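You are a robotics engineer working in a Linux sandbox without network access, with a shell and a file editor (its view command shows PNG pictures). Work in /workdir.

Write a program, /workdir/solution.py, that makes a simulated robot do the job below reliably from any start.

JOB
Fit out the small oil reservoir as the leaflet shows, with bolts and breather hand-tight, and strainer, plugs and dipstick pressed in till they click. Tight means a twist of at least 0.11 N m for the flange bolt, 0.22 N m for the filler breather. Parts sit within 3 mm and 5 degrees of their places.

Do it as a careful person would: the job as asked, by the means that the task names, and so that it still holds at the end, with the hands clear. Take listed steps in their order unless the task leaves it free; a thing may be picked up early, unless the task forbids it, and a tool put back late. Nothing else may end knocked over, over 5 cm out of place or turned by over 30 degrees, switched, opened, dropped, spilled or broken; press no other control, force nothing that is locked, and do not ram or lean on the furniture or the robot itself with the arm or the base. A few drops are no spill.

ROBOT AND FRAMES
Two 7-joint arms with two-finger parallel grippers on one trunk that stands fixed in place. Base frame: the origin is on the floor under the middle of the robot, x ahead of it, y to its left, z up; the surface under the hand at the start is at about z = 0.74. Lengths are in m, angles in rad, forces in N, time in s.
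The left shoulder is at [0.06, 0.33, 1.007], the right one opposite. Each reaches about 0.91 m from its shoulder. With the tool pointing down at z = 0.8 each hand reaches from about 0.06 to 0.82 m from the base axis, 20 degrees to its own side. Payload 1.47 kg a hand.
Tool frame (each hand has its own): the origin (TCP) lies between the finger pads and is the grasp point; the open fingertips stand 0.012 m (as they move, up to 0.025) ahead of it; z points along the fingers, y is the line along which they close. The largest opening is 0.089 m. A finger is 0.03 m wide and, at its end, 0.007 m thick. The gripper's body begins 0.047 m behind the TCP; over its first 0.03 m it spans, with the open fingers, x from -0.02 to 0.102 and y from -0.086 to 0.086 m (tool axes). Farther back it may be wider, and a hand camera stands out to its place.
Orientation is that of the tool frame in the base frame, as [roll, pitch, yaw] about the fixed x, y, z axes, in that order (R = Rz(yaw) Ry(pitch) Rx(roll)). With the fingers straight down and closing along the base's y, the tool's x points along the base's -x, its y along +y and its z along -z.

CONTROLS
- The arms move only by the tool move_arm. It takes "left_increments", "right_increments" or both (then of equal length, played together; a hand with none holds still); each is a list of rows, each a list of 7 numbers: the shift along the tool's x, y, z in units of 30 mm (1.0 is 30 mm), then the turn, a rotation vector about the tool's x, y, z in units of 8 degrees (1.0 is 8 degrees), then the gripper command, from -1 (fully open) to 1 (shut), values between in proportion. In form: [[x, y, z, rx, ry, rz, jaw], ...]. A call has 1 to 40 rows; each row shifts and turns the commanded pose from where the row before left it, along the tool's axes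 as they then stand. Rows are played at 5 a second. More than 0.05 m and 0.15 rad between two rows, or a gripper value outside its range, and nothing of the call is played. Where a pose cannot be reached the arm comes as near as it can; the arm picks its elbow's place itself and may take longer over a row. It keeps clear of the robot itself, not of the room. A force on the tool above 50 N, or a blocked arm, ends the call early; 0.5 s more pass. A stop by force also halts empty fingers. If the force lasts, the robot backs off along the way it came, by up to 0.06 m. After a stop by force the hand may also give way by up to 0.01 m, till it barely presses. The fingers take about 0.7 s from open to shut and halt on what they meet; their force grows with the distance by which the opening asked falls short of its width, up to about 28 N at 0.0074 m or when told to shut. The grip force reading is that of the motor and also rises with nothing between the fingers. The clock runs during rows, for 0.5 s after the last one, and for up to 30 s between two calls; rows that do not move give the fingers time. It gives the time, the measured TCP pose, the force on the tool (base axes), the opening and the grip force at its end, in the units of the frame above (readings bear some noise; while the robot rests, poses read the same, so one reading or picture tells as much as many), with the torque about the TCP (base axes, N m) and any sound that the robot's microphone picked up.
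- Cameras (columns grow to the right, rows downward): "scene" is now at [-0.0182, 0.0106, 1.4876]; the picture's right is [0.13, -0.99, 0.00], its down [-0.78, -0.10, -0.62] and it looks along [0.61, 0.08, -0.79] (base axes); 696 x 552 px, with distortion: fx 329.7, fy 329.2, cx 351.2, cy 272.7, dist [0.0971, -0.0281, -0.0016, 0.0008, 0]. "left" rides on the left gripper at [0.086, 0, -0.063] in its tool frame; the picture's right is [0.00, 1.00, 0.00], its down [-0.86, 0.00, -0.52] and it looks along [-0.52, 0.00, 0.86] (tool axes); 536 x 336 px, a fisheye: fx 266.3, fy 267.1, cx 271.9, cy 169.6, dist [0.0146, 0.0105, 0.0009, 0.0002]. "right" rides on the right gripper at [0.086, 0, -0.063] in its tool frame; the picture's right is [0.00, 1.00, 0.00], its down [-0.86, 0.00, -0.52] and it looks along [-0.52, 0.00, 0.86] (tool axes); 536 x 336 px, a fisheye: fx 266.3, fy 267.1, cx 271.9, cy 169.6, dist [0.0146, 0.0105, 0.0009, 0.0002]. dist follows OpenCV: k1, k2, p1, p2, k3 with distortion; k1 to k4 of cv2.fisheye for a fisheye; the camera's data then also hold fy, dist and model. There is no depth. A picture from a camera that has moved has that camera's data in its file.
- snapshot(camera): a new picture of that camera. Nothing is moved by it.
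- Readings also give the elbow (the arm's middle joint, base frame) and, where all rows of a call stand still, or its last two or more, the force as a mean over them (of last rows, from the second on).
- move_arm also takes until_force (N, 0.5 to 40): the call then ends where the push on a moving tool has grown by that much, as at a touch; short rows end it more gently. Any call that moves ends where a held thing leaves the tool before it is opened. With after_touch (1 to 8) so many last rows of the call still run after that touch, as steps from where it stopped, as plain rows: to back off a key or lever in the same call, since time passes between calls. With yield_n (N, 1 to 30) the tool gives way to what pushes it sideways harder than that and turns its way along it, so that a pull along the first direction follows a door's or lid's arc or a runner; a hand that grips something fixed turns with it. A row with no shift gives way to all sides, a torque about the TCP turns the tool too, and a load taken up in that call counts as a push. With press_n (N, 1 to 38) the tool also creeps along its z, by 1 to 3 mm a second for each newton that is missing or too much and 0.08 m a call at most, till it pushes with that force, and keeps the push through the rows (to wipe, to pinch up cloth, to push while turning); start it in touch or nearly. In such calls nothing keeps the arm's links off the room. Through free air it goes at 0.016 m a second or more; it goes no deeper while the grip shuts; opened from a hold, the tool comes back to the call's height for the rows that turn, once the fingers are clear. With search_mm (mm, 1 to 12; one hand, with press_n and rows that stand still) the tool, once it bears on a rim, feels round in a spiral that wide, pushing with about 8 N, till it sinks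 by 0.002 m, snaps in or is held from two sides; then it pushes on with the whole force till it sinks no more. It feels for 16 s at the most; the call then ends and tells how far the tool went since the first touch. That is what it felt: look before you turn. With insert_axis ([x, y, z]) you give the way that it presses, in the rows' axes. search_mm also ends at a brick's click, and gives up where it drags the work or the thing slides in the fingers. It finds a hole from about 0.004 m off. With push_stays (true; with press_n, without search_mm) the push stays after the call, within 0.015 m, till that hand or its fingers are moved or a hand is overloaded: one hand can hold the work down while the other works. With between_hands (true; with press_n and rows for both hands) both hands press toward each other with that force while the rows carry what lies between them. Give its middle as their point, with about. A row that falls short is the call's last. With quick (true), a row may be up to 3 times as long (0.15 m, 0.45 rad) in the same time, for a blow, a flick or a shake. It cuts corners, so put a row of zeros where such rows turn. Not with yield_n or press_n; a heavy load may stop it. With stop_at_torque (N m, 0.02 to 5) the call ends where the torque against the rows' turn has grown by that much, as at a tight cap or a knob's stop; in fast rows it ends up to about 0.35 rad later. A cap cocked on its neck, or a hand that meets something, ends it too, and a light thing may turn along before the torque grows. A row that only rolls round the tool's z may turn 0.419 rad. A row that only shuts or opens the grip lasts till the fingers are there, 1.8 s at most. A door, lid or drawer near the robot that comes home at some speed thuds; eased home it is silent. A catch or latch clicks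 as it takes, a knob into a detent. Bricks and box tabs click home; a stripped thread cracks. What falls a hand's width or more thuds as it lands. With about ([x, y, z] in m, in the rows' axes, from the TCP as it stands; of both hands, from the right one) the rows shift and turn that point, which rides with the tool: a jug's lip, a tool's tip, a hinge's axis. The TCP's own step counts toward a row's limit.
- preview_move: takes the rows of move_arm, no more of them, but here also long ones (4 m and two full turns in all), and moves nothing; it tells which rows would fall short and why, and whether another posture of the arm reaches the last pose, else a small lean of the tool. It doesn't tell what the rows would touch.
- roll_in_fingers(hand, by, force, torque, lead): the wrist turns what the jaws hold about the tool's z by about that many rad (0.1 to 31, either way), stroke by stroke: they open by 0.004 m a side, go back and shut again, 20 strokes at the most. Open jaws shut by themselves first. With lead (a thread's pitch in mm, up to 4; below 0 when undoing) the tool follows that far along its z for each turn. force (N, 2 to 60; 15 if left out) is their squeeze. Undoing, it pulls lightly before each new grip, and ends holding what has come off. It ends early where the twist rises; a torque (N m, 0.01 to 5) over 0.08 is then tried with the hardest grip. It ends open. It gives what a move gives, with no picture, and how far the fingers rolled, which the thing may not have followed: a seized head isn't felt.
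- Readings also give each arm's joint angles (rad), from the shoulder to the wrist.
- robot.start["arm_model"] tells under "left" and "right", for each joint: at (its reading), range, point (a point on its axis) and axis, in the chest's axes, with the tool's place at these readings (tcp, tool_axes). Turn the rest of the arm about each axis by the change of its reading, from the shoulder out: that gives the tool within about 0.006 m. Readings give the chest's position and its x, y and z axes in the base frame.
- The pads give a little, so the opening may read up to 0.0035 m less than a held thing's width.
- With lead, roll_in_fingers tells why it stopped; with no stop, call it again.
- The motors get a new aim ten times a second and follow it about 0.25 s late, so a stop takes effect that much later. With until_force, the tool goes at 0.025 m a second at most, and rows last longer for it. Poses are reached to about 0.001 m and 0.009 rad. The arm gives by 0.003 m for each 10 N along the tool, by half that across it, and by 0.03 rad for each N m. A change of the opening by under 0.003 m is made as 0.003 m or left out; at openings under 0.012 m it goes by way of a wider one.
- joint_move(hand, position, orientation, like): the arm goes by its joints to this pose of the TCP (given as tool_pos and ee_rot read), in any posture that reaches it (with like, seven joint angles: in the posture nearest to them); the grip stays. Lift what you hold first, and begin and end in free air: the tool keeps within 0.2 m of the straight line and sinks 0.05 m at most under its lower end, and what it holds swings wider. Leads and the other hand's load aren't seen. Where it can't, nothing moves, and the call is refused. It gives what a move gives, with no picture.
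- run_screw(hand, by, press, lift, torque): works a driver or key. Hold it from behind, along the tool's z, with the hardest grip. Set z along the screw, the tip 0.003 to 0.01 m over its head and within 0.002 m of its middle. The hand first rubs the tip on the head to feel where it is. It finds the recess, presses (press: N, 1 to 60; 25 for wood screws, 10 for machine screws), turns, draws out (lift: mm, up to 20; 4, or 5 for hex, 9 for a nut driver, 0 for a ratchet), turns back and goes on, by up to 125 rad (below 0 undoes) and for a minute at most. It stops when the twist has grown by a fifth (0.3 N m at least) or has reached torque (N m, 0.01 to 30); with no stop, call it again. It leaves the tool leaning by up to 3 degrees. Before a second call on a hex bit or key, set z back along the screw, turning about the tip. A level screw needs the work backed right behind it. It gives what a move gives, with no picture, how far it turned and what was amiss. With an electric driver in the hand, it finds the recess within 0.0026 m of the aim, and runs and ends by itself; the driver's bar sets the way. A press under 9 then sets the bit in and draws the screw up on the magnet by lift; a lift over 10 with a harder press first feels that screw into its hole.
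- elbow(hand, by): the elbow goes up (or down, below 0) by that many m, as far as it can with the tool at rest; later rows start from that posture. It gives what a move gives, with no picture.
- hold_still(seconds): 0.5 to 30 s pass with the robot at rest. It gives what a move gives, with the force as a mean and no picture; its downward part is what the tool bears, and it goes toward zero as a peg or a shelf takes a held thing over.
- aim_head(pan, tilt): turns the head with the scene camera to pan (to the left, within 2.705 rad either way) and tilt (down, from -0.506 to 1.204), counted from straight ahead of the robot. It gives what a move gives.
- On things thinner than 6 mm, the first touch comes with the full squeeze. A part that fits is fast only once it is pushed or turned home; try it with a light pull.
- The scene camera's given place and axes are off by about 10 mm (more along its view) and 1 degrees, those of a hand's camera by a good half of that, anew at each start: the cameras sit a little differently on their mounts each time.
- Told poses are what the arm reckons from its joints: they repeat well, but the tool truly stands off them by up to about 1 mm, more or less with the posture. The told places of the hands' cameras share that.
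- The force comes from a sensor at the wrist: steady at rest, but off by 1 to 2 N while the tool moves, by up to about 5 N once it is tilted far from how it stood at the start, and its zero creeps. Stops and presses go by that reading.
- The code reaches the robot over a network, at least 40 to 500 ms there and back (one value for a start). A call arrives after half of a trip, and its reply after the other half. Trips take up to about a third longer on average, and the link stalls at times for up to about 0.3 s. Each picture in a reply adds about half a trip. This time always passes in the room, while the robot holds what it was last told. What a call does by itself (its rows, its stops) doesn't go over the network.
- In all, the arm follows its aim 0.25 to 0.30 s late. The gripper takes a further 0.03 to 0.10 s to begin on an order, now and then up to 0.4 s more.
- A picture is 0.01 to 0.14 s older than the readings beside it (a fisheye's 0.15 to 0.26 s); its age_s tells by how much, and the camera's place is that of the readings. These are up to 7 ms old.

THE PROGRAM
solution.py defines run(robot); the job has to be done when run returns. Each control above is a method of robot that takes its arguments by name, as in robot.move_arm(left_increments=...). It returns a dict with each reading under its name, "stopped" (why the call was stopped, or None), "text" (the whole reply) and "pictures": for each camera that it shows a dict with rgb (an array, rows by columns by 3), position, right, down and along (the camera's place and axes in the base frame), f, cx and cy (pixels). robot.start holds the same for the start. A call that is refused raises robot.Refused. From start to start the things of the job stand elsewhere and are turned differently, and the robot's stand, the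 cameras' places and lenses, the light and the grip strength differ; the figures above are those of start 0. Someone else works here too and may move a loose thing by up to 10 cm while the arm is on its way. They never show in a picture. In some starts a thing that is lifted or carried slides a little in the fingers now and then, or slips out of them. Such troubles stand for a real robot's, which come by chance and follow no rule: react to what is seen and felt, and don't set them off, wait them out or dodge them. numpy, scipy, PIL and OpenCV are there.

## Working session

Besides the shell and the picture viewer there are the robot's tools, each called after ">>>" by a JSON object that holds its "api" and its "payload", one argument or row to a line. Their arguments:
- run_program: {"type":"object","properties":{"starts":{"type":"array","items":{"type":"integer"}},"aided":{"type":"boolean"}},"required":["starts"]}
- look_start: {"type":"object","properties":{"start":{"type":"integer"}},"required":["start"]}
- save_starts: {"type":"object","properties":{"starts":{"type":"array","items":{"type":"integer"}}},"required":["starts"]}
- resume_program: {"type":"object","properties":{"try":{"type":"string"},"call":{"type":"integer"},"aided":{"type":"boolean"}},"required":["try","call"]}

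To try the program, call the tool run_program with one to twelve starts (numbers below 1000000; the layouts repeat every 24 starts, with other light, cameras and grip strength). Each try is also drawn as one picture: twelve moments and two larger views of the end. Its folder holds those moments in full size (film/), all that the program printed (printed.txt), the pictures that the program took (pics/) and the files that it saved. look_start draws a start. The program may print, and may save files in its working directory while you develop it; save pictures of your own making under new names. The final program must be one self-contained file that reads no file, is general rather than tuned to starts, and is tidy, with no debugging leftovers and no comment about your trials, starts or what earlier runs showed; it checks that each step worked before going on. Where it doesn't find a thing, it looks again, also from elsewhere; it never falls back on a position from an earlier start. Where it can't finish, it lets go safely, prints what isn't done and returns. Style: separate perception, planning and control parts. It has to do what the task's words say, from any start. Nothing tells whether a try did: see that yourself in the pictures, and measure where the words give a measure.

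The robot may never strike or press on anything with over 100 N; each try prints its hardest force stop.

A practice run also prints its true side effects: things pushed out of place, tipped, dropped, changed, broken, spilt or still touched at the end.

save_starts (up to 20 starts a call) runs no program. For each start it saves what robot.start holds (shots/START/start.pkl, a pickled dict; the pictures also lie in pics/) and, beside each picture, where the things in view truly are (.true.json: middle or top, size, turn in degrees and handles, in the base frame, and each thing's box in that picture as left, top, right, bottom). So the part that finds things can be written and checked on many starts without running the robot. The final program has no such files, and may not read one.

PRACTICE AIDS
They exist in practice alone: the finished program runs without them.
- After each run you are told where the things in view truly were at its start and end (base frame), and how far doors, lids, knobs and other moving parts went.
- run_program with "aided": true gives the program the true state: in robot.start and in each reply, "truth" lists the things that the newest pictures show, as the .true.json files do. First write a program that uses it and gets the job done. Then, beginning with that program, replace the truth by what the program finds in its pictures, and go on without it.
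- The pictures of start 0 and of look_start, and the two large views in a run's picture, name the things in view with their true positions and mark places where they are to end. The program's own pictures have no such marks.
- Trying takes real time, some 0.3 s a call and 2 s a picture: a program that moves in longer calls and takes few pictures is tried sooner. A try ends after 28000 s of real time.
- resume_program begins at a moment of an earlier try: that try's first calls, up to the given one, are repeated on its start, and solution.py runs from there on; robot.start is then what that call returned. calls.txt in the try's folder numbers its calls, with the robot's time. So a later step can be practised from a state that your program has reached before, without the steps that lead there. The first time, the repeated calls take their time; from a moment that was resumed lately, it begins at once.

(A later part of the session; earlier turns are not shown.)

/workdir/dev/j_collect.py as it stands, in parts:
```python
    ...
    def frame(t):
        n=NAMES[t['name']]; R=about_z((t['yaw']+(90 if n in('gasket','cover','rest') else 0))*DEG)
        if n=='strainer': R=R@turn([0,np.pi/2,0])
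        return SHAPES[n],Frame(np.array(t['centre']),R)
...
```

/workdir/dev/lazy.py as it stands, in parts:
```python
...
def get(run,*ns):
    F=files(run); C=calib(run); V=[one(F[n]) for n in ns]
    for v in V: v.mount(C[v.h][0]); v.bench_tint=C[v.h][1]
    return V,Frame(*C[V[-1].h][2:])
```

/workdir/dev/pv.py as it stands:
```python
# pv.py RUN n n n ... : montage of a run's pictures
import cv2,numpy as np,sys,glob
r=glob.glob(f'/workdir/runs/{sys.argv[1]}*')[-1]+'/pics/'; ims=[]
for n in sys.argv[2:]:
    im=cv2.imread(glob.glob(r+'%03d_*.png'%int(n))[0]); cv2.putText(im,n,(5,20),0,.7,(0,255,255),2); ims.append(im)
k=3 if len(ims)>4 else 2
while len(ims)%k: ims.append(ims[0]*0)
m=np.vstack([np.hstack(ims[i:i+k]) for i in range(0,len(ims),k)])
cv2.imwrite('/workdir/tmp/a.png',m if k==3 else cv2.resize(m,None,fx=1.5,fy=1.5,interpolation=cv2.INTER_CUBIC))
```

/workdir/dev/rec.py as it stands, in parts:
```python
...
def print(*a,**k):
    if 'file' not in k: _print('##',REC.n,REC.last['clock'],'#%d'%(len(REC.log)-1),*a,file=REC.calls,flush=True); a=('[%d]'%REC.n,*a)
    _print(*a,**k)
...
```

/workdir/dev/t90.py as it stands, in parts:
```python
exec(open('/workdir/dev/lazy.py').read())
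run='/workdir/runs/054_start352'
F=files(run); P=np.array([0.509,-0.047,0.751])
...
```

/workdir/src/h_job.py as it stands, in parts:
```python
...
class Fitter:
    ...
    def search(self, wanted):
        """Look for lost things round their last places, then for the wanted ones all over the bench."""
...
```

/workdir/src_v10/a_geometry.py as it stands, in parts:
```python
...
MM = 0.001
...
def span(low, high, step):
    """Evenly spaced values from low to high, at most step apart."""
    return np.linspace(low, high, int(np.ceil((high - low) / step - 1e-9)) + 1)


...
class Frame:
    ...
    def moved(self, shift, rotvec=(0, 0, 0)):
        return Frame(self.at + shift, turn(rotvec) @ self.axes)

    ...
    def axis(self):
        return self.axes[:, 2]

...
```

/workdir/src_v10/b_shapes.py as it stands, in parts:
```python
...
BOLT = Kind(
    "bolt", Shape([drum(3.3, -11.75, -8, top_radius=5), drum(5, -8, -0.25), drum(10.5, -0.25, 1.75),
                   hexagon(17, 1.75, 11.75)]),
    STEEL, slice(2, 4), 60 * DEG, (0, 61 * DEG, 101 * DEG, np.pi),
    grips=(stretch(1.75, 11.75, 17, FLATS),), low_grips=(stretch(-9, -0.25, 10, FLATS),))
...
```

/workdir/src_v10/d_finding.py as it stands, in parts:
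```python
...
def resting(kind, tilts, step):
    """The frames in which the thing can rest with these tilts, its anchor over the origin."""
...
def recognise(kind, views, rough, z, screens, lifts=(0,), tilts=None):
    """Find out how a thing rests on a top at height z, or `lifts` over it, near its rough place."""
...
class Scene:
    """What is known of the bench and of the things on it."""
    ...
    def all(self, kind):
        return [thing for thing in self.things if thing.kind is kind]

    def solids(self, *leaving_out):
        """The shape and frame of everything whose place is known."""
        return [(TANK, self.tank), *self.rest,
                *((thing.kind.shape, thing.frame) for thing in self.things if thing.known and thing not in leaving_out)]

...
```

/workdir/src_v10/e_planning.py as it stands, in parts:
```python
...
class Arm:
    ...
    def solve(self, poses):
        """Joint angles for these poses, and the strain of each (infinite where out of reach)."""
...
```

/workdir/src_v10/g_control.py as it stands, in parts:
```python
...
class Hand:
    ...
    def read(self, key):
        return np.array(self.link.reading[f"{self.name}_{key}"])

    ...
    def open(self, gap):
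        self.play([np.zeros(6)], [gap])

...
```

```bash
cd /workdir && cat src/h_job.py | head -420
```

```text
# ======================================================================================
# The job
# ======================================================================================

BENCH = 0.74
# Spots to look at, from the reservoir's middle, to see all of the bench.
SURVEY = np.array([(-0.17, 0.1), (-0.12, 0.4), (0.08, 0.35), (0.17, 0.1),
                   (-0.17, -0.1), (-0.12, -0.4), (0.15, -0.38), (0.18, -0.15)])


class Fitter:
    """Does the leaflet's steps: looks, plans one trip of a part, makes it, checks it, and so on."""

    def __init__(self, robot):
        self.link = Link(robot)
        self.hands = [Hand(self.link, name) for name in ("left", "right")]
        self.arms = [hand.arm for hand in self.hands]
        self.scene = None
        self.searches = 0

    # ---- Hands

    def hand_of(self, arm):
        return self.hands[self.arms.index(arm)]

    def park(self, hand):
        if not hand.parked:
            hand.travel(hand.home, terrain_of(self.scene, wary=True))
            with suppress(Trouble):
                hand.unwind(hand.home)

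    def use(self, arm):
        """The hand of this arm, with its elbow up and the other hand out of its way."""
        for hand in self.hands:
            if hand.arm is not arm or abs(hand.read("joint angles")[2]) > 1.2:
                self.park(hand)
        return self.hand_of(arm)

    def nearest_hand(self, point):
        return self.use(min(self.hands, key=lambda hand: hand.arm.distance(point) + 0.12 * hand.parked).arm)

    def release(self, hand):
        """Open the jaws a little and lift them off. Returns what they held."""
        thing = hand.thing and hand.let_go()
        hand.open(hand.gap + 0.011)
        hand.glide(raised(hand.pose, 0.05) if abs(hand.pose[4]) < 1 else backed(hand.pose, 0.05), step=0.02)
        return thing

    def recover(self):
        """Put down whatever is held and bring both hands to their parking places."""
        for hand in sorted(self.hands, key=lambda hand: bool(hand.thing)):
            for put_down in (self.set_down, self.set_down, self.lower):
                if hand.thing:
                    with suppress(Trouble):
                        put_down(hand)
            if not hand.parked:
                try:
                    self.release(hand)
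                    self.park(hand)
                except Trouble:
                    with suppress(Trouble):
                        hand.follow([raised(hand.pose, 0.1)], step=0.02)
                        hand.unwind(hand.home)

    # ---- Looking

    def look_at(self, hand, point, count, distance, slant, terrain, sightlines, earlier=()):
        """Views of this point from different sides, also from those of the `earlier` views."""
        views = []
        for _ in range(count):
            pose = plan_view(hand.arm, terrain, hand.pose, point, distance, slant,
                             [view.camera.at for view in (*earlier, *views)], sightlines)
            if pose is not None:
                hand.travel(pose, terrain)
                views.append(hand.look())
        return views

    def get_bearings(self):
        for hand in self.hands:
            hand.unwind(hand.home)
        for pan, tilt in ((0, 0.85), (0.25, 0.75), (-0.25, 0.95)):
            self.link.call("aim_head", pan=pan, tilt=tilt)
            rough, match = find_tank(View(self.link.call("snapshot", camera="scene")["pictures"]["scene"]), BENCH)
            if match > 0.5:
                break
        else:
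            raise Trouble("the reservoir is not in sight")
        self.scene = Scene(rough)
        for hand in self.hands:
            self.calibrate(self.use(hand.arm), rough)
        self.search(self.scene.things)

    def calibrate(self, hand, rough):
        """Find how the hand's camera sits, and where the reservoir is for this hand, by sight and by touch."""
        terrain, views, eyes, hand.tank = terrain_of(self.scene, wary=True), [], [], rough
        while len(views) < 4:
            pose = plan_view(hand.arm, terrain, hand.pose, hand.tank.at, 0.19, 25 * DEG, eyes[-3:])
            if pose is None or len(eyes) > 9:
                raise Trouble(f"the {hand.name} camera does not show the reservoir clearly")
            hand.travel(pose, terrain)
            view = hand.look()
            eyes.append(view.camera.at)
            view.tank, share = tank_in_view(view, hand.tank, 0.01 if views else 0.04)
            if share > 0.55:
                views.append(view)
                hand.mount, hand.tank = calibrate(views, rough, 2 * MM)
        self.scene.tank = hand.tank
        tap = plan_tap(hand.arm, terrain_of(self.scene, wary=True), hand.tank.out(grid([-0.03, 0.03], [-0.05, 0.05], [0])))
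        over = tap and self.tap(hand, tap.pose, 0.012, terrain)
        if over is not None:
            hand.mount, hand.tank = calibrate(views, hand.tank.moved(UP * over), 0.4 * MM)
        for view in views:
            view.mount(hand.mount)
        self.scene.tank, hand.bench_tint = hand.tank, bench_tint(views, hand.tank)

    def tap(self, hand, pose, margin, terrain, press=False):
        """How far over this pose the shut fingertips come to rest on something; None if they meet nothing."""
        hand.shut()
        hand.travel(raised(pose, margin), terrain)
        hand.settle(raised(pose, margin))
        met = hand.touch(raised(pose, -0.008))
        if met and press:
            hand.press_home()
        over = hand.pose[2] - pose[2] if met else None
        hand.glide(raised(hand.pose, 0.04))
        return over

    def search(self, wanted):
        """Look for lost things round their last places, then for the wanted ones all over the bench."""
        scene = self.scene
        self.search_top([thing for thing in scene.lost() if thing.frame and scene.is_over(TANK_TOP, thing.frame.at, 0.03)])
        for thing in scene.lost():
            if thing.frame is not None and not thing.known:
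                scene.find(self.survey(np.r_[thing.frame.at[:2], scene.z + 0.01], 3, 20 * DEG))
        for last_chance in (False, False, True):
            if all(thing.known for thing in wanted):
                break
            if last_chance:
                scene.mistakes.clear()
            shift = level(2.4 * self.searches) * 0.05 * bool(self.searches)
            slant, self.searches = (8 + 12 * (self.searches % 3)) * DEG, self.searches + 1
            spots = scene.tank.out(np.c_[SURVEY, np.full(len(SURVEY), 0.01 - BENCH_BELOW_FLANGE)] + shift)
            scene.find([view for spot, on_right in zip(spots, SURVEY[:, 1] < 0)
                        for view in self.survey(spot, 1, slant, self.arms[int(on_right != last_chance)])])
            self.search_top([thing for thing in wanted if thing.frame and not thing.known], slant)

    def search_top(self, things, slant=20 * DEG):
        """Look for those of these things that are small on top of the reservoir."""
        small = [thing for thing in things if thing.kind.low_grips]
        if small and (views := self.survey(self.scene.tank.at - UP * 0.05, 3, slant)):
            self.scene.find_on_top(views, small)

    def survey(self, point, count, slant, arm=None):
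        hand = self.use(arm) if arm else self.nearest_hand(point)
        hand.open(OPENING)
        return self.look_at(hand, point, count, 0.31, slant, terrain_of(self.scene, wary=True),
                            Terrain(self.scene.tank, [(TANK, self.scene.tank)]))

    def inspect(self, hand, thing):
        """Measure a loose part from close by, and make sure that its neighbours are where they were."""
        scene, kind = self.scene, thing.kind
        hand.open(OPENING)
        views = self.look_at(hand, thing.frame.out(kind.anchor), 2, 0.2 if kind.radius > 0.05 else 0.16,
                             (35, 22, 45)[(thing.setbacks - 1) % 3] * DEG, terrain_of(scene), terrain_of(scene, thing))
        if not views:
            scene.distrust(thing)
            raise Trouble(f"there is no close view of the {kind.name}")
        moved = scene.notice_changes(views, thing)
        if not scene.measure(thing, views):
            raise Trouble(f"the {kind.name} is not where it was")
        if moved:
            self.search([])
        return views

    def find_on_seat(self, thing, seat):
        """Look whether the part sits on this seat; from two more sides before denying it."""
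        scene, views = self.scene, []
        point = scene.tank.out(seat.home + seat.kind.anchor)
        hand = self.nearest_hand(point)
        hand.open(OPENING)
        for count in (1, 2):
            views += self.look_at(hand, point, count, 0.2 if seat.kind.radius > 0.05 else 0.16, 40 * DEG,
                                  terrain_of(scene, wary=not thing.known), terrain_of(scene, thing), views)
            if views and scene.find_on_seat(thing, seat, views, hand.tank):
                return True
        return False

    # ---- Bringing a part

    def pick(self, hand, thing, move, views):
        scene, kind, grasp = self.scene, thing.kind, move.grasp
        over, gap = raised(move.pose, 0.05), grasp.grip.width + move.slack
        thing.failed += (move.pose[3],)
        roomy = terrain_of(scene, thing).room(clouds_at(over[None], hand_cloud(89)), Terrain.EASY)[0] > 0
        hand.open(OPENING if roomy else gap)
        hand.travel(over, terrain_of(scene))
        view = hand.look()
        thing.frame = refine(kind, [view, *views], thing.frame, scene.solids(thing))
        if scene.notice_changes([view]):
            raise Trouble(f"something has moved round the {kind.name}")
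        pose = np.r_[move.pose[:3] + thing.frame.at - tool_frame(move.pose).out(grasp.held.at), move.pose[3:]]
        hand.open(gap)
        if hand.touch(pose, force=4) and hand.miss(pose) > 2.5 * MM:
            raise Trouble(f"the fingers met something on their way to the {kind.name}")
        hand.settle(pose)
        held = hand.tool.inverse() @ thing.frame
        if not hand.grip(grasp.grip):
            if hand.gap < 3 * MM:
                scene.distrust(thing)
            raise Trouble(f"the fingers did not shut on the {kind.name} as they should")
        hand.grasp = replace(grasp, held=Frame(held.at - [0, held.out(grasp.grip.middle)[1], 0], grasp.held.axes))
        hand.thing, thing.known = thing, False

    def check_grasp(self, hand):
        """Correct the grasp by what the hand's camera shows, and return that view."""
        view, grasp = hand.look(), hand.grasp
        held, share = fit_in_hand(grasp.kind, view, grasp.held, self.scene.solids())
        note('in hand', grasp.kind.name, (held.at - grasp.held.at) * 1e3, rotvec_of(held.axes @ grasp.held.axes.T) / DEG, share, truth=(grasp.kind, view.tool @ held))
        if share < 0.2:
            raise Trouble(f"the {grasp.kind.name} has shifted in the fingers")
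        hand.grasp = replace(grasp, held=held)
        return view

    def hand_over(self, giver, taker, handover):
        terrain, taken = terrain_of(self.scene), handover.grasp
        giver.travel(backed(handover.giving, APPROACH), terrain)
        taker.open(taken.grip.width + 0.02)
        taker.travel(backed(handover.taking, APPROACH), terrain)
        giver.glide(handover.giving)
        part = giver.tool @ giver.grasp.held
        taker.glide(backed(taking_pose(part, taken, handover.taking[3]), 0.04))
        views = [taker.look(), giver.look()]
        seen, share = fit_offered(taken.kind, views, part, [screen for view in views for screen in view.fingers])
        note('offered', (seen.at - part.at) * 1e3, share, truth=(taken.kind, seen))
        if share < 0.2:
            raise Trouble(f"the {taken.kind.name} has shifted in the fingers")
        pose = taking_pose(seen, taken, handover.taking[3])
        if taker.touch(pose, force=4):
            raise Trouble("the fingers met something at the handover")
        taker.settle(pose)
        held = taker.tool.inverse() @ seen
        if not taker.grip(taken.grip):
            raise Trouble("the second hand did not get hold of the part")
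        taker.thing, taker.grasp = giver.let_go(), replace(taken, held=Frame(held.at * [1, 0, 1], taken.held.axes))
        giver.open(giver.gap + 0.02)
        taker.glide(backed(pose, APPROACH))
        giver.glide(backed(handover.giving, APPROACH))
        self.park(giver)

    def put(self, hand, move, seat):
        """Bring the held part onto its seat, press it in if it is to click, and let go."""
        scene, tank, heading = self.scene, hand.tank, move.pose[3]
        hand.travel(raised(move.pose, seat.clear + 0.012), terrain_of(scene))
        for attempt in range(4):
            view, grasp = self.check_grasp(hand), hand.grasp
            tank = scene.sight_seat([view], tank, seat, [(seat.kind.shape, view.tool @ grasp.held)])
            note('seat', (tank.out(seat.home) - hand.tank.out(seat.home)) * 1e3, tank.yaw, hand.tank.yaw)
            if seat.keyed:
                heading += wrap(tank.yaw - grasp.spin - heading, np.pi)
            pose = grasp.poses(tank.out(seat.home), heading)[0]
            if self.insert(hand, seat, pose, feel=attempt > 0):
                break
            hand.glide(raised(hand.pose, max(seat.clear + 0.012 - self.height(hand, seat), 0.005)), step=0.01)
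        else:
            raise Trouble(f"the {seat.kind.name} does not go in")
        note('put', (hand.pose - pose)[:3] * 1e3)
        thing = hand.let_go()
        scene.record(thing, Frame(tank.out(seat.home), about_z(heading + grasp.spin)))
        thing.seat, thing.turned, thing.done = seat, 0, seat.clicks and self.link.clicked
        self.release(hand)

    def insert(self, hand, seat, pose, feel):
        """Lower the held part toward the pose that holds it home, feeling for the hole if told to.

        Tells whether it went in: with a click, or so that it holds against a light pull, if it is to.
        """
        hand.settle(raised(pose, seat.clear + 0.004))
        self.link.clicked = False
        hand.touch(raised(pose, seat.bears - 0.004))
        note('touch', (hand.pose - pose)[:3] * 1e3)
        entered = self.has_entered(hand, seat)
        if feel and not entered:
            hand.feel_in()
            note('felt', (hand.pose - pose)[:3] * 1e3)
            entered = self.has_entered(hand, seat)
        if not entered or not seat.clicks:
            return entered
        hand.press_home()
        return self.link.clicked or hand.touch(raised(hand.pose, 0.006))

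    @staticmethod
    def height(hand, seat):
        """Of the held part over its home."""
        return (hand.tool.out(hand.grasp.held.at) - hand.tank.out(seat.home))[2]

    def has_entered(self, hand, seat):
        """Whether the held part is down in its seat. If the hand stands too high, the part may have slid in it."""
        if self.height(hand, seat) > seat.bears + 3 * MM:
            self.check_grasp(hand)
        return self.height(hand, seat) <= seat.bears + 3 * MM

    def set_down(self, hand, move=None):
        """Leave the held part on the bench: as planned, or else on any free spot."""
        terrain = terrain_of(self.scene)
        pose = move.pose if move else plan_set_down(hand.arm, self.scene, terrain, hand.grasp, hand.tool.at)
        if pose is None:
            raise Trouble(f"there is no room to put the {hand.thing.kind.name} down")
        hand.travel(raised(pose, 0.02), terrain)
        hand.touch(raised(pose, -0.01))
        self.release(hand).known = True

    def lower(self, hand):
        """Leave the held part on whatever is straight beneath it."""
        hand.touch(shifted(hand.pose, UP * (self.scene.z - hand.pose[2])))
        self.release(hand)

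    def rake(self, thing):
        """Draw a part that cannot be gripped out of its corner."""
        rake = plan_rake(self.arms, terrain_of(self.scene, thing), thing)
        if rake is None:
            self.scene.distrust(thing)
            raise Trouble(f"no way to take the {thing.kind.name} was found")
        note('rake', rake.pose[3:] / DEG, rake.pull * 1e3, truth=(thing.kind, thing.frame))
        hand = self.use(rake.arm)
        hand.shut()
        hand.travel(raised(rake.pose, 0.03), terrain_of(self.scene))
        thing.frame, thing.known = thing.frame.moved(rake.pull / 2), False
        hand.touch(raised(rake.pose, -1 * MM))
        bearing_down = raised(hand.pose, -1 * MM)
        hand.follow([bearing_down, shifted(bearing_down, rake.pull)], step=3 * MM, until_force=20)
        hand.glide(raised(hand.pose, 0.05), step=0.02)

    def look_for(self, seats):
        """Look for the lost parts of these seats: first on a seat over which one was lost, then on the bench."""
        scene = self.scene
        for seat in seats:
            for thing in scene.lost(seat.kind):
                over_it = thing.frame and np.hypot(*(scene.tank.into(thing.frame.at) - seat.home)[:2]) < 0.03
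                if over_it and self.find_on_seat(thing, seat):
                    thing.seat = seat
        if lost := scene.lost(*(seat.kind for seat in seats)):
            self.search(lost)

    def advance(self, seats):
        """Make one trip of a part toward one of these seats."""
        scene = self.scene
        choices = pairings(self.arms, scene, seats)
        if not choices:
            raise Trouble(f"no {seats[0].kind.name} is in sight")
        thing, seat, arm = choices[0]
        thing.setbacks += 1
        views = self.inspect(self.use(arm), thing)
        plan = plan_trip(self.arms, scene, thing, seat)
        if plan is None:
            return self.rake(thing)
        note('plan', thing.kind.name, plan.pick.arm.name, plan.pick.pose[4] / DEG, plan.pick.cost, bool(plan.handover), plan.seat is seat, plan.put.cost if plan.put else 'shift', truth=(thing.kind, thing.frame))
        hand = self.use(plan.pick.arm)
        self.pick(hand, thing, plan.pick, views)
        hand.glide(raised(hand.pose, 0.1 if thing.kind is DIPSTICK else 0.04), step=0.015)
        if plan.handover:
            giver, hand = hand, self.hand_of(plan.put.arm)
            self.hand_over(giver, hand, plan.handover)
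        if plan.seat is seat:
            self.put(hand, plan.put, seat)
        else:
            self.set_down(hand, plan.put)
        thing.setbacks, thing.failed = 0, ()

    # ---- Making a part fast

    def finish(self, thing):
        """Make sure that a part is on its seat, and press or screw it in if that is still to be done."""
        if thing.seat.clicks:
            self.push_in(thing)
        elif not thing.turned and not self.find_on_seat(thing, thing.seat):
            thing.seat = None
            raise Trouble(f"the {thing.kind.name} does not sit on its seat")
        elif thing.seat.tight:
            self.screw(thing)
        thing.done = True

    def push_in(self, thing):
        """Press a part that stands in its seat home with the shut fingertips."""
        seat, terrain = thing.seat, terrain_of(self.scene, thing)
        top = seat.home[None] + UP * thing.kind.half_height
        taps = [tap for hand in self.hands if (tap := plan_tap(hand.arm, terrain, hand.tank.out(top)))]
        self.link.clicked, over = False, None
        if tap := min(taps, key=lambda tap: tap.cost + 0.3 * self.hand_of(tap.arm).parked, default=None):
            over = self.tap(self.use(tap.arm), tap.pose, seat.bears + 0.01, terrain_of(self.scene), press=True)
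        note('pushed', self.link.clicked, over or -1)
        if not self.link.clicked and (over is None or abs(over) > 2 * MM):
            thing.seat = None
            raise Trouble(f"the {thing.kind.name} does not click in")

    def screw(self, thing):
        scene, seat = self.scene, thing.seat
        terrain = terrain_of(scene, thing)
        ways = [way for hand in self.hands if (way := plan_strokes(hand.arm, terrain, hand.tank, seat))]
        if not ways:
            raise Trouble(f"neither hand can turn the {thing.kind.name}")
        way = min(ways, key=lambda way: way.cost + 0.3 * self.hand_of(way.arm).parked)
        hand, grasp = self.use(way.arm), way.grasp
        home = hand.tank.out(seat.home)
        note('strokes', way.arm.name, grasp.lean / DEG, grasp.held.at * 1e3, way.highest - way.lowest)

        def stroke_start():
            heading = way.highest - (way.highest - thing.frame.yaw) % (60 * DEG)
            return raised(grasp.poses(home, heading)[0], max(seat.height(thing.turned), 0))

        hand.open(grasp.grip.width + 0.011)
        hand.travel(raised(stroke_start(), 0.03), terrain_of(scene))
        home = scene.sight_seat([hand.look()], hand.tank, seat).out(seat.home)
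        if hand.touch(stroke_start(), force=4):
            raise Trouble(f"the fingers met something on their way to the {thing.kind.name}")
        while seat.height(thing.turned) > -2 * seat.lead:
            hand.settle(stroke_start())
            if self.stroke(hand, thing, grasp.grip, home, stroke_start()[3] - way.lowest):
                if seat.height(thing.turned) > 2 * MM:
```

```bash
cd /workdir && python3 dev/pv.py 054_start352 614 617 792 963
```

```text
(no output)
```

View /workdir/tmp/a.png

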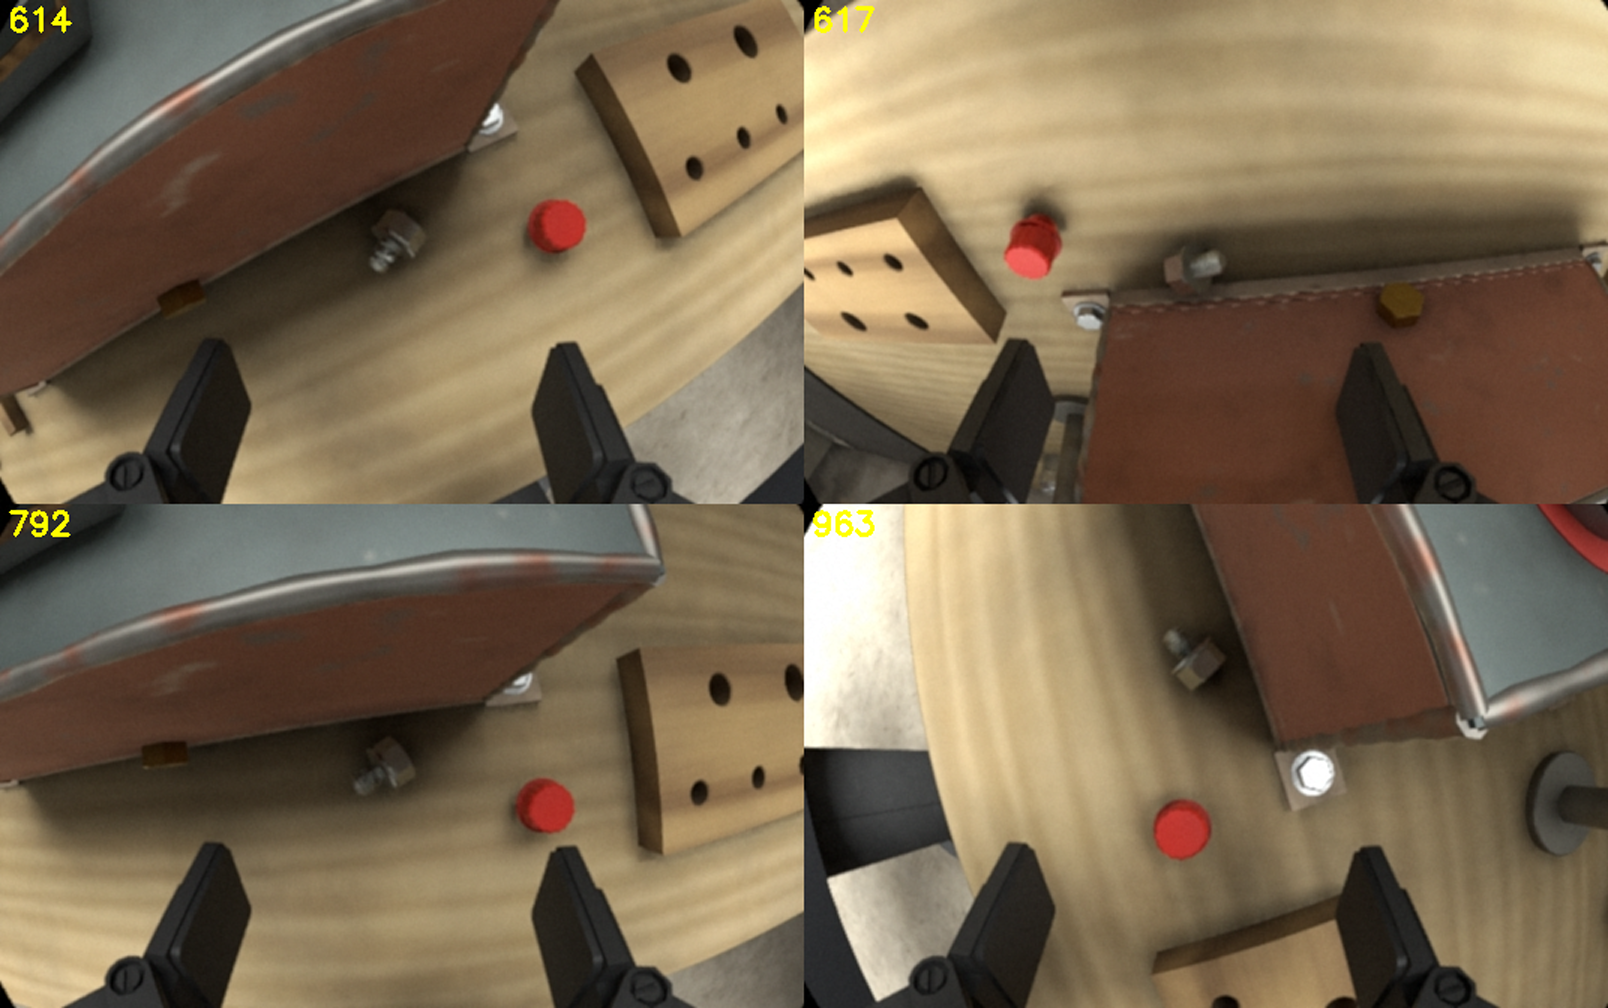

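```bash
cd /workdir && cat > dev/t91.py <<'EOF'
exec(open('/workdir/dev/lazy.py').read())
run='/workdir/runs/054_start352'
P=np.array([0.509,-0.047,0.751])
ims=[]
for ns in ((614,617),(789,792),(963,966),(1234,1237),(1068,1071),(1202,1204),(1383,1385)):
    V,tank=get(run,*ns)
    sc=Scene(tank); t=sc.all(BOLT)[0]
    # point looked at
    A=sum(np.eye(3)-np.outer(v.camera.axis,v.camera.axis) for v in V); b=sum((np.eye(3)-np.outer(v.camera.axis,v.camera.axis))@v.camera.at for v in V)
    Q=np.linalg.solve(A,b)
    t.frame=resting(BOLT,BOLT.tilts[1:2],1.)[0].moved(np.r_[P[:2],sc.z]); t.known=True
    screens=sc.solids(t)
    f=recognise(BOLT,V,t.frame,sc.z,screens,span(0,24*MM,3*MM))
    print(ns,'aim',Q.round(3),'found',f.frame.at.round(4),f.frame.axis.round(2),'col %.2f edges %.2f score %.2f'%(f.colour,f.edges,f.score))
print(BOLT.crisp,BOLT.tint,BOLT.tilts)
EOF
OMP_NUM_THREADS=1 timeout 500 python3 dev/t91.py; grep -n "crisp" src/*.py; grep -n "def likeness" -A28 src/c_perception.py; grep -n "def share_seen" -A22 src/c_perception.py
```

```text
(614, 617) aim [ 0.502 -0.046  0.75 ] found [ 0.5086 -0.0472  0.7509] [ 0.46 -0.88 -0.13] col 0.35 edges 0.41 score 0.39
(789, 792) aim [ 0.508 -0.059  0.751] found [ 0.5083 -0.0467  0.7506] [ 0.47 -0.85 -0.23] col 0.36 edges 0.37 score 0.37
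(963, 966) aim [ 0.511 -0.09   0.799] found [ 0.5085 -0.047   0.7507] [ 0.42 -0.88 -0.24] col 0.31 edges 0.44 score 0.40
(1234, 1237) aim [ 0.51  -0.084  0.803] found [ 0.5085 -0.047   0.7507] [ 0.44 -0.87 -0.2 ] col 0.30 edges 0.39 score 0.36
(1068, 1071) aim [0.505 0.186 0.79 ] found [ 0.5081 -0.0462  0.752 ] [ 0.47 -0.86 -0.17] col 0.27 edges 0.57 score 0.47
(1202, 1204) aim [0.695 0.194 0.767] found [ 0.5035 -0.0506  0.7491] [-0.44 -0.76  0.48] col 0.00 edges 0.00 score 0.00
(1383, 1385) aim [ 0.667 -0.065  0.877] found [ 0.506  -0.055   0.7489] [-0.87  0.    0.48] col 0.00 edges 0.00 score 0.00
0.38 (-0.34, 0.09) (0, 1.064650843716541, 1.7627825445142729, 3.141592653589793)
src/b_shapes.py:60:    crisp: float = 0.38                 # the share of its edges that has to show among things of its own colour
src/b_shapes.py:108:    grips=(stretch(23.5, 40, 22, FLATS),), low_grips=(stretch(-19, 13, 42, FLATS),), crisp=0.3)
src/b_shapes.py:129:    grips=(stretch(-2.3, 13, 45.6, FLATS),), low_grips=(stretch(-23, -6, 48, FLATS),), crisp=0.27)
src/d_finding.py:287:                if found.edges > kind.crisp and found.colour > 0.5 and self.overlap(kind, found.frame, screens) < 0.15:
src/d_finding.py:358:        if found.score < self.SEEN or self.is_foot(found.frame) or on_tank and found.edges < kind.crisp:
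src/d_finding.py:382:        if found.edges < kind.crisp or found.colour < 0.3 or np.hypot(*off[:2]) > 3 * MM or off[2] > seat.bears + 3 * MM:
103:    def likeness(self, tint):
104-        """How much each pixel differs from the bench in the way of this tint, from 0 to 1."""
105-        if tint not in self.likenesses:
106-            axes = np.array([tint, [-tint[1], tint[0]]]) / np.dot(tint, tint)
107-            along, across = np.moveaxis((self.tints - self.bench_tint) @ axes.T, 2, 0)
108-            self.likenesses[tint] = np.float32((along / 0.8).clip(0, 1) * (3 - along).clip(0, 1)
109-                                               * np.exp(-(across / (0.12 + 0.25 * along.clip(0))) ** 2))
110-        return self.likenesses[tint]
111-
112-    @cached_property
113-    def edges(self):
114-        """For each of BINS directions, how clear an edge across it is at each pixel (0 to 1)."""
115-        gx, gy = (cv2.Sobel(self.image, -1, *order, scale=1 / 8) for order in ((1, 0), (0, 1)))
116-        slopes = [np.sqrt(((np.cos(a) * gx + np.sin(a) * gy) ** 2).mean(2), dtype=np.float32)
117-                  for a in np.arange(self.BINS) * np.pi / self.BINS]
118-        clear = [np.maximum(slope - 0.9 * slopes[i - self.BINS // 2] - 0.008, 0) for i, slope in enumerate(slopes)]
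119-        return np.array([cv2.GaussianBlur(c / (c + 0.025), (0, 0), 0.7) for c in clear])
120-
121-
122-@dataclass
123-class Trace:
124-    """A shape's outline as it should show in one view."""
125-    points: np.ndarray      # base frame
126-    pixels: np.ndarray
127-    normals: np.ndarray     # in the picture, across the edge
128-    lengths: np.ndarray     # pixels of edge that each point stands for
129-    slopes: np.ndarray      # pixels for each metre of shift, (n, 2, 3)
130-
131-
150:def share_seen(views, shape, frame, screens=()):
151-    """How much of the shape's outline the pictures bear out, from 0 to 1."""
152-    outlines = [trace(view, shape, frame, screens) for view in views]
153-    return (sum(edge_support(view, outline)[0] for view, outline in zip(views, outlines))
154-            / max(sum(outline.lengths.sum() for outline in outlines), 20))
155-
156-
157-def search(views, shape, frames, shifts, screens=()):
158-    """The best score and placement among these frames, each tried at all these small shifts."""
159-    scores = np.zeros((len(frames), len(shifts)))
160-    for i, frame in enumerate(frames):
161-        for view in views:
162-            outline = trace(view, shape, frame, screens)
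163-            scores[i] += edge_support(view, outline, shifts) - CHANCE_EDGE * outline.lengths.sum()
164-    i, j = np.unravel_index(scores.argmax(), scores.shape)
165-    return scores[i, j], frames[i].moved(shifts[j])
166-
167-
168-def edge_offsets(view, outline, reach):
169-    """How far the picture's edge lies from each outline point, and how much to trust that."""
170-    steps = np.arange(-reach - 1, reach + 1.01, 0.5)
171-    across = outline.pixels[:, None] + steps[:, None] * outline.normals[:, None]
172-    along = (outline.normals[:, ::-1] * [1, -1])[:, None]
```

```bash
cd /workdir && nproc && sed -n 48,135p src/b_shapes.py && sed -n 420,560p src/h_job.py
```

```text
2
@dataclass(frozen=True, eq=False)
class Kind:
    """A sort of loose thing. Its origin is half way up its axis."""
    name: str
    shape: Shape
    tint: tuple                         # how its colour differs from the bench's, see View.tints
    painted: slice = field(default_factory=lambda: slice(None))     # the solids that have this colour
    period: float = 0                   # the turn about its axis after which it looks the same; 0 if round
    tilts: tuple = (0,)                 # of its axis, in the ways that it can rest
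    lift: float = 0                     # how high it stands on its own support
    grips: tuple = ()                   # by which it is fitted
    low_grips: tuple = ()               # by which it is handed over when it does not stand upright
    crisp: float = 0.38                 # the share of its edges that has to show among things of its own colour

    @cached_property
    def half_height(self):
        return -self.shape.corners[:, 2].min()

    @cached_property
    def paint(self):
        return np.vstack([solid.corners for solid in self.shape.solids[self.painted]])

    @cached_property
    def anchor(self):
        """The middle of its painted part."""
        return (self.paint.min(0) + self.paint.max(0)) / 2

    @cached_property
    def radius(self):
        """Of its painted part, round its axis."""
        return np.linalg.norm((self.paint - self.anchor)[:, :2], axis=1).max()

    @cached_property
    def swatches(self):
        """Points at which its colour is sure to show."""
        points = Shape(self.shape.solids[self.painted], step=self.shape.step).samples[0]
        return points + unit(self.anchor - points) * (2.5 * MM + 0.05 * self.radius)


def plate_holes(z):
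    return [*(ring(5.5, z, *at) for at in BOLT_HOLES), *(ring(3.6, z, *at) for at in DOWELS)]


def plug(name, tint, shank, collar, knob):
    return Kind(name, Shape([drum(shank, -12, -2.3), drum(collar, -2.3, 0), drum(knob, 0, 12)]), tint,
                tilts=(0, 62 * DEG, 97.6 * DEG, np.pi),
                grips=(stretch(0, 12, 2 * knob),), low_grips=(stretch(-12, -2.3, 2 * shank),))


def leaflet_slice(z0, z1):
    """A layer of the leaflet, which leans back on its prop."""
    return Solid(*(block(-210, 210, -96.5 + 0.504 * (z + 132.5), 96.5, z, z + 1).bottom for z in (z0, z1)))


STEEL = (-0.34, 0.09)
FLATS = np.arange(6) * 60 * DEG
STRAINER = Kind(
    "strainer", Shape([drum(21, -40, -22), drum(20.3, -22, 18), drum(21, 18, 23.5), hexagon(22, 23.5, 40)],
                      [ring(10, -40)], step=3 * MM),
    STEEL, period=60 * DEG, tilts=(0, 90 * DEG, np.pi),
    grips=(stretch(23.5, 40, 22, FLATS),), low_grips=(stretch(-19, 13, 42, FLATS),), crisp=0.3)
GASKET = Kind(
    "gasket", Shape([block(-66, 66, -62, 62, -1.5, 1.5)], [ring(42, 1.5), *plate_holes(1.5)], step=4 * MM),
    (0.26, 0.03), period=np.pi, lift=14 * MM,
    grips=tuple(stretch(-4, 3, 26.8, (-90 * DEG, 90 * DEG), x) for x in (-52.6, 52.6)))
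COVER = Kind(
    "cover", Shape([block(-66, 66, -62, 62, -13, -10), drum(16.5, -10, 13)],
                   [ring(12, 13), ring(27, -9), *plate_holes(-10)], step=4 * MM),
    STEEL, slice(1), np.pi, grips=(stretch(-6, 13, 33),))
BOLT = Kind(
    "bolt", Shape([drum(3.3, -11.75, -8, top_radius=5), drum(5, -8, -0.25), drum(10.5, -0.25, 1.75),
                   hexagon(17, 1.75, 11.75)]),
    STEEL, slice(2, 4), 60 * DEG, (0, 61 * DEG, 101 * DEG, np.pi),
    grips=(stretch(1.75, 11.75, 17, FLATS),), low_grips=(stretch(-9, -0.25, 10, FLATS),))
SCREEN = Kind(
    "screen", Shape([drum(10.3, -18, 10), drum(15.2, 10, 17)], [ring(10, 17)]),
    (0.6, -0.41), tilts=(0, 79 * DEG, np.pi), grips=(stretch(10, 17, 30.4),), low_grips=(stretch(-18, 6, 20.6),))
BREATHER = Kind(
    "breather", Shape([drum(24, -23, -2.3), hexagon(45.6, -2.3, 13), drum(21, 13, 19), drum(21, 19, 23, top_radius=18)],
                      [ring(14, 23), ring(18.5, -23)], step=3 * MM),
    STEEL, slice(1, 4), 60 * DEG, (0, 93 * DEG, np.pi),
    grips=(stretch(-2.3, 13, 45.6, FLATS),), low_grips=(stretch(-23, -6, 48, FLATS),), crisp=0.27)
BLUE_PLUG = plug("blue plug", (-1.35, 0.26), 9.2, 13.8, 12.2)
RED_PLUG = plug("red plug", (0.95, 1.1), 6.5, 11.3, 9.7)
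DIPSTICK = Kind(
    "dipstick", Shape([drum(1.7, -56, 22), drum(7, 22, 32), drum(11, 32, 35), drum(8.5, 35, 41),
                       drum(12, 41, 54.5), drum(12, 54.5, 56, top_radius=10.7)]),
    (0.93, -0.9), slice(2, 6), tilts=(0, 84.5 * DEG), lift=12 * MM,
                if seat.height(thing.turned) > 2 * MM:
                    raise Trouble(f"the {thing.kind.name} binds before it is down")
                self.release(hand)
                return
            hand.open(grasp.grip.width + 0.011)
            hand.swivel(home, (stroke_start()[3] - hand.pose[3] + 0.5) % (2 * np.pi) - 0.5, pace=0.28, quick=True)
        thing.seat = None
        raise Trouble(f"the {thing.kind.name} does not come tight")

    def stroke(self, hand, thing, grip, home, angle):
        """Grip the part and screw it in by this angle at most. Tells whether it came tight."""
        seat, slack = thing.seat, hand.twist(home)
        if not hand.grip(grip):
            raise Trouble(f"the fingers did not shut on the {thing.kind.name} as they should")
        end, twists = thing.turned + angle, []
        while thing.turned < end - 0.05 or twists:
            before = hand.pose[3]
            if twists:
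                hand.swivel(home, -0.02)
                twists.append(hand.twist(home) - slack)
            elif hand.swivel(home, -min(end - thing.turned, 4.5), seat.lead,
                             0.14 if seat.height(thing.turned) > seat.lead else 0.07, stop_at_torque=seat.tight)["stopped"]:
                twists = [0]
            thing.turned += wrap(before - hand.pose[3] - 2.3) + 2.3
            thing.frame = Frame(thing.frame.at, about_z(hand.pose[3]))
            note('stroke', thing.turned, twists[-1:] or 0, hand.gap * 1e3, hand.read('wrist_force'))
            if twists and max(twists) > (1.5 if len(twists) < 20 else 1.15) * seat.tight:
                return True
            if len(twists) > 25 or len(twists) > 10 and max(twists) < 0.4 * seat.tight:
                twists = []
        return False

    # ---- The steps

    def unfinished(self, seats):
        return [seat for seat in seats if not any(thing.seat is seat and thing.done for thing in self.scene.things)]

    def waiting(self):
        return [thing for thing in self.scene.things if thing.seat and not thing.done]

    def do_step(self, seats):
        """Fit the parts of one step of the leaflet, within a bounded number of tries and searches."""
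        last_search = self.searches + 15
        for _ in range(6 + 6 * len(seats)):
            try:
                if not self.waiting():
                    self.look_for(self.unfinished(seats))
                if not self.waiting():
                    self.advance(self.unfinished(seats))
                for thing in self.waiting():
                    self.finish(thing)
            except Trouble as trouble:
                print(f"Trying again: {trouble}.")
                self.recover()
            if not self.unfinished(seats):
                return
            if self.searches > last_search:
                break
        raise Trouble("too many tries have failed")


def run(robot):
    fitter = Fitter(robot)
    try:
        fitter.get_bearings()
        for seats in LEAFLET_STEPS:
            fitter.do_step(seats)
    except Trouble as trouble:
        print(f"Giving up: {trouble}.")
    if fitter.scene:
        fitter.recover()
    seats = [seat for step in LEAFLET_STEPS for seat in step]
    undone = fitter.unfinished(seats) if fitter.scene else seats
    print("Not fitted: " + ", ".join(seat.kind.name for seat in undone) + "." if undone else "All parts are fitted.")
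```

```bash
cd /workdir && grep -h "^measured\| measured " runs/*/printed.txt | awk '{print}' | grep bolt | head -5; python3 - <<'EOF'
import glob,re,collections
import numpy as np
D=collections.defaultdict(list)
for f in sorted(glob.glob('/workdir/runs/*/printed.txt')):
    for l in open(f):
        m=re.search(r'measured ([a-z ]+?) ([\d.]+) ([\d.]+)\s*$',l)
        if m: D[m[1]].append((float(m[2]),float(m[3]),f.split('/')[-2]))
for k,v in D.items():
    s=sorted(((c+2*e)/3,c,e,r) for c,e,r in v)
    print(k,len(v),[(round(a,2),c,e,r) for a,c,e,r in s[:14] if a<.5])
EOF
python3 dev/pv.py 054_start352 1068 1071 1202 1383 1385 1392
```

```text
(no output)
```

View /workdir/tmp/a.png

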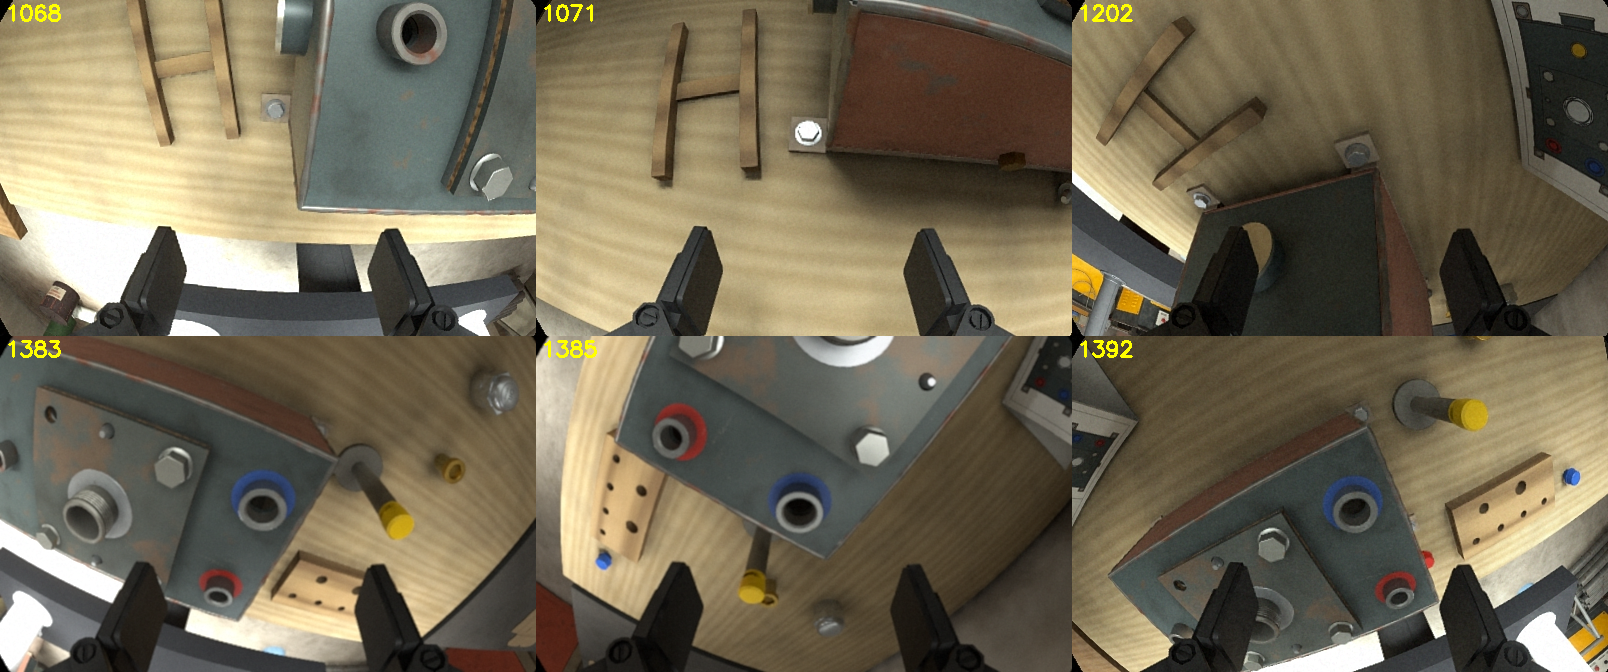

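```bash
cd /workdir && ls runs/053_start340 runs/049_start336 | head -30; grep -l measured runs/*/* 2>/dev/null | head -5; grep -l measured runs/*/* 2>/dev/null | wc -l; grep -n "def note" -A22 dev/*.py src/*.py | head -50; tail -45 runs/054_start352/calls.txt | cut -c1-200
```

```text
runs/049_start336:
calls.txt
film
film.png
pics
printed.txt
solution.py

runs/053_start340:
calls.txt
film
film.png
printed.txt
solution.py
runs/010_start2/log.pkl
runs/013_start2/log.pkl
runs/019_start2/trace.txt
runs/025_start132/solution.py
runs/025_start132/trace.txt
131
dev/lib.py:83:def note(*a,**k): pass
--
dev/rec.py:37:def note(*a,truth=None):
dev/rec.py-38-    out=[x if isinstance(x,(str,bool)) else np.round(np.array(x,float),3 if np.ndim(x)==0 else 2 if np.abs(x).max()<1 else 1).tolist() for x in a]
dev/rec.py-39-    if truth and REC.log and REC.log[-1]['truth']:
dev/rec.py-40-        T=[t for t in REC.log[-1]['truth'] if _NAMES.get(t['name'])==truth[0].name]
dev/rec.py-41-        if T:
dev/rec.py-42-            t=min(T,key=lambda t:np.linalg.norm(t['centre']-truth[1].at)); out+=['err',np.round((truth[1].at-t['centre'])*1e3,1).tolist(),'tilt %.0f/%d'%(truth[1].tilt/DEG,t['tilt'])]
dev/rec.py-43-    print('##',REC.n,REC.last['clock'],'#%d'%(len(REC.log)-1),*out,file=REC.calls,flush=True)
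dev/rec.py-44-_print=print
dev/rec.py-45-def print(*a,**k):
dev/rec.py-46-    if 'file' not in k: _print('##',REC.n,REC.last['clock'],'#%d'%(len(REC.log)-1),*a,file=REC.calls,flush=True); a=('[%d]'%REC.n,*a)
dev/rec.py-47-    _print(*a,**k)
dev/rec.py-48-_Fitter=Fitter
dev/rec.py-49-class Fitter(_Fitter):
dev/rec.py-50-    def __init__(s,r): global FIT; FIT=s; super().__init__(r)
dev/rec.py-51-    def pick(s,hand,thing,move,views):
dev/rec.py-52-        REC.part=thing.kind.name; super().pick(hand,thing,move,views); g=hand.grasp; REC.tag='gripped'; hand.look(); REC.log[-1]['held']=(g.kind.name,g.held.at,g.held.axes); REC.tag=''
dev/rec.py-53-        note('gripped',g.held.at*1e3,g.lean/DEG)
dev/rec.py-54-    def check_grasp(s,hand):
dev/rec.py-55-        g=hand.grasp
dev/rec.py-56-        try: return super().check_grasp(hand)
dev/rec.py-57-        finally: REC.log[-1]['held']=(g.kind.name,g.held.at,g.held.axes)
dev/rec.py-58-_look=Hand.look
dev/rec.py-59-def _look2(s):
--
dev/t43.py:6:def note(*a,**k): last[:]=a
dev/t43.py-7-for j,c in enumerate(C):
dev/t43.py-8-    jit=rng.normal(size=2)*.003
dev/t43.py-9-    if j%n!=part: continue
dev/t43.py-10-    kind=KN[c['kind']]
dev/t43.py-11-    if not kind.low_grips: continue
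dev/t43.py-12-    V=[]
dev/t43.py-13-    for d in c['ds']:
dev/t43.py-14-        v=mkview({**d,'pic':dict(d['pic'])},d['mount']); v.bench_tint=d['bench_tint']; V.append(v)
dev/t43.py-15-    sc=scene_at(V[-1]); T=[t for t in sc.all(kind) if t.known and not t.seat]
dev/t43.py-16-    if not T: continue
dev/t43.py-17-    th=min(T,key=lambda t:sum(np.linalg.norm(v.project(t.frame.out(kind.anchor))-[270,168]) for v in V))
dev/t43.py-18-    name=c['kind']; tr=[t for v in V for t in [truth_near(v,name,th.frame.at)] if t]
dev/t43.py-19-    t=min(tr,key=lambda t:np.linalg.norm(t['centre']-th.frame.at)) if tr else None
dev/t43.py-20-    d0=np.linalg.norm((t['centre']-th.frame.at)[:2]) if t else 9
dev/t43.py-21-    if 'hard' in sel and d0<.03 and t['tilt']<3 and j%8: continue
dev/t43.py-22-    if sel and 'hard' not in sel and name not in sel: continue
dev/t43.py-23-    th.frame=th.frame.moved(np.r_[jit,0]); t0=time.time(); ok=sc.measure(th,V); e=np.linalg.norm(th.frame.at-t['centre'])*1e3 if t else 999
dev/t43.py-24-    print(c['run'],c['i'],name.replace(' ','_'),len(V),'d0 %.0f'%(d0*1e3),'tilt %d %d'%(t['tilt'] if t else -1,th.frame.tilt/DEG),'err %.1f'%e,'score %.2f %.2f %.2f'%((last[2]+2*last[3])/3,last[2],last[3]),int(ok),'%.1fs'%(time.time()-t0),'az %d'%(bearing(th.frame.axis)/DEG),flush=True)
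--
dev/t61.py:12:                def note(*x,**k): S.append(x)
dev/t61.py-13-                sc.measure(t,W); print(run[-3:],a.n,b.n,k,np.round(tank.into(t.frame.at)-tank.into(f),4)*1e3,round(t.frame.tilt/DEG),'%.2f %.2f'%S[0][2:],t.known,sc.plausible(BOLT,t.frame),flush=True)
dev/t61.py-14-                OUT.append((run,a.n,b.n,k))
dev/t61.py-15-pickle.dump(OUT,open('tmp/feet_pairs_%s.pkl'%sys.argv[1][-3:],'wb'))
1284 3227.2 s move_arm
1285 3232.2 s move_arm
1286 3233.3 s move_arm
1287 3233.5 s snapshot
1288 3234.4 s move_arm
1289 3239.2 s move_arm
1290 3239.3 s snapshot
1291 3240.3 s move_arm
1292 3245.0 s move_arm
1293 3245.2 s snapshot
1294 3246.2 s move_arm
1295 3248.5 s move_arm
1296 3248.7 s snapshot
1297 3261.7 s move_arm
1298 3262.9 s move_arm
1299 3266.4 s move_arm
1300 3266.5 s snapshot
1301 3273.1 s move_arm
1302 3273.3 s snapshot
1303 3277.5 s move_arm
1304 3277.7 s snapshot
1305 3298.6 s move_arm
1306 3299.7 s joint_move
1307 3300.7 s move_arm
1308 3305.1 s move_arm
1309 3306.2 s move_arm
1310 3306.4 s snapshot
1311 3310.4 s move_arm
1312 3310.7 s snapshot
1313 3333.9 s move_arm
1314 3339.7 s move_arm
1315 3341.2 s joint_move
1316 3342.2 s move_arm
1317 3346.9 s move_arm
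1318 3348.3 s move_arm
1319 3348.4 s snapshot
1320 3350.0 s move_arm
1321 3354.9 s move_arm
1322 3357.3 s move_arm
1323 3358.2 s move_arm
1324 3359.3 s move_arm
1325 3361.4 s move_arm
1326 3362.6 s move_arm
1327 3367.3 s move_arm
1328 3368.3 s joint_move
```

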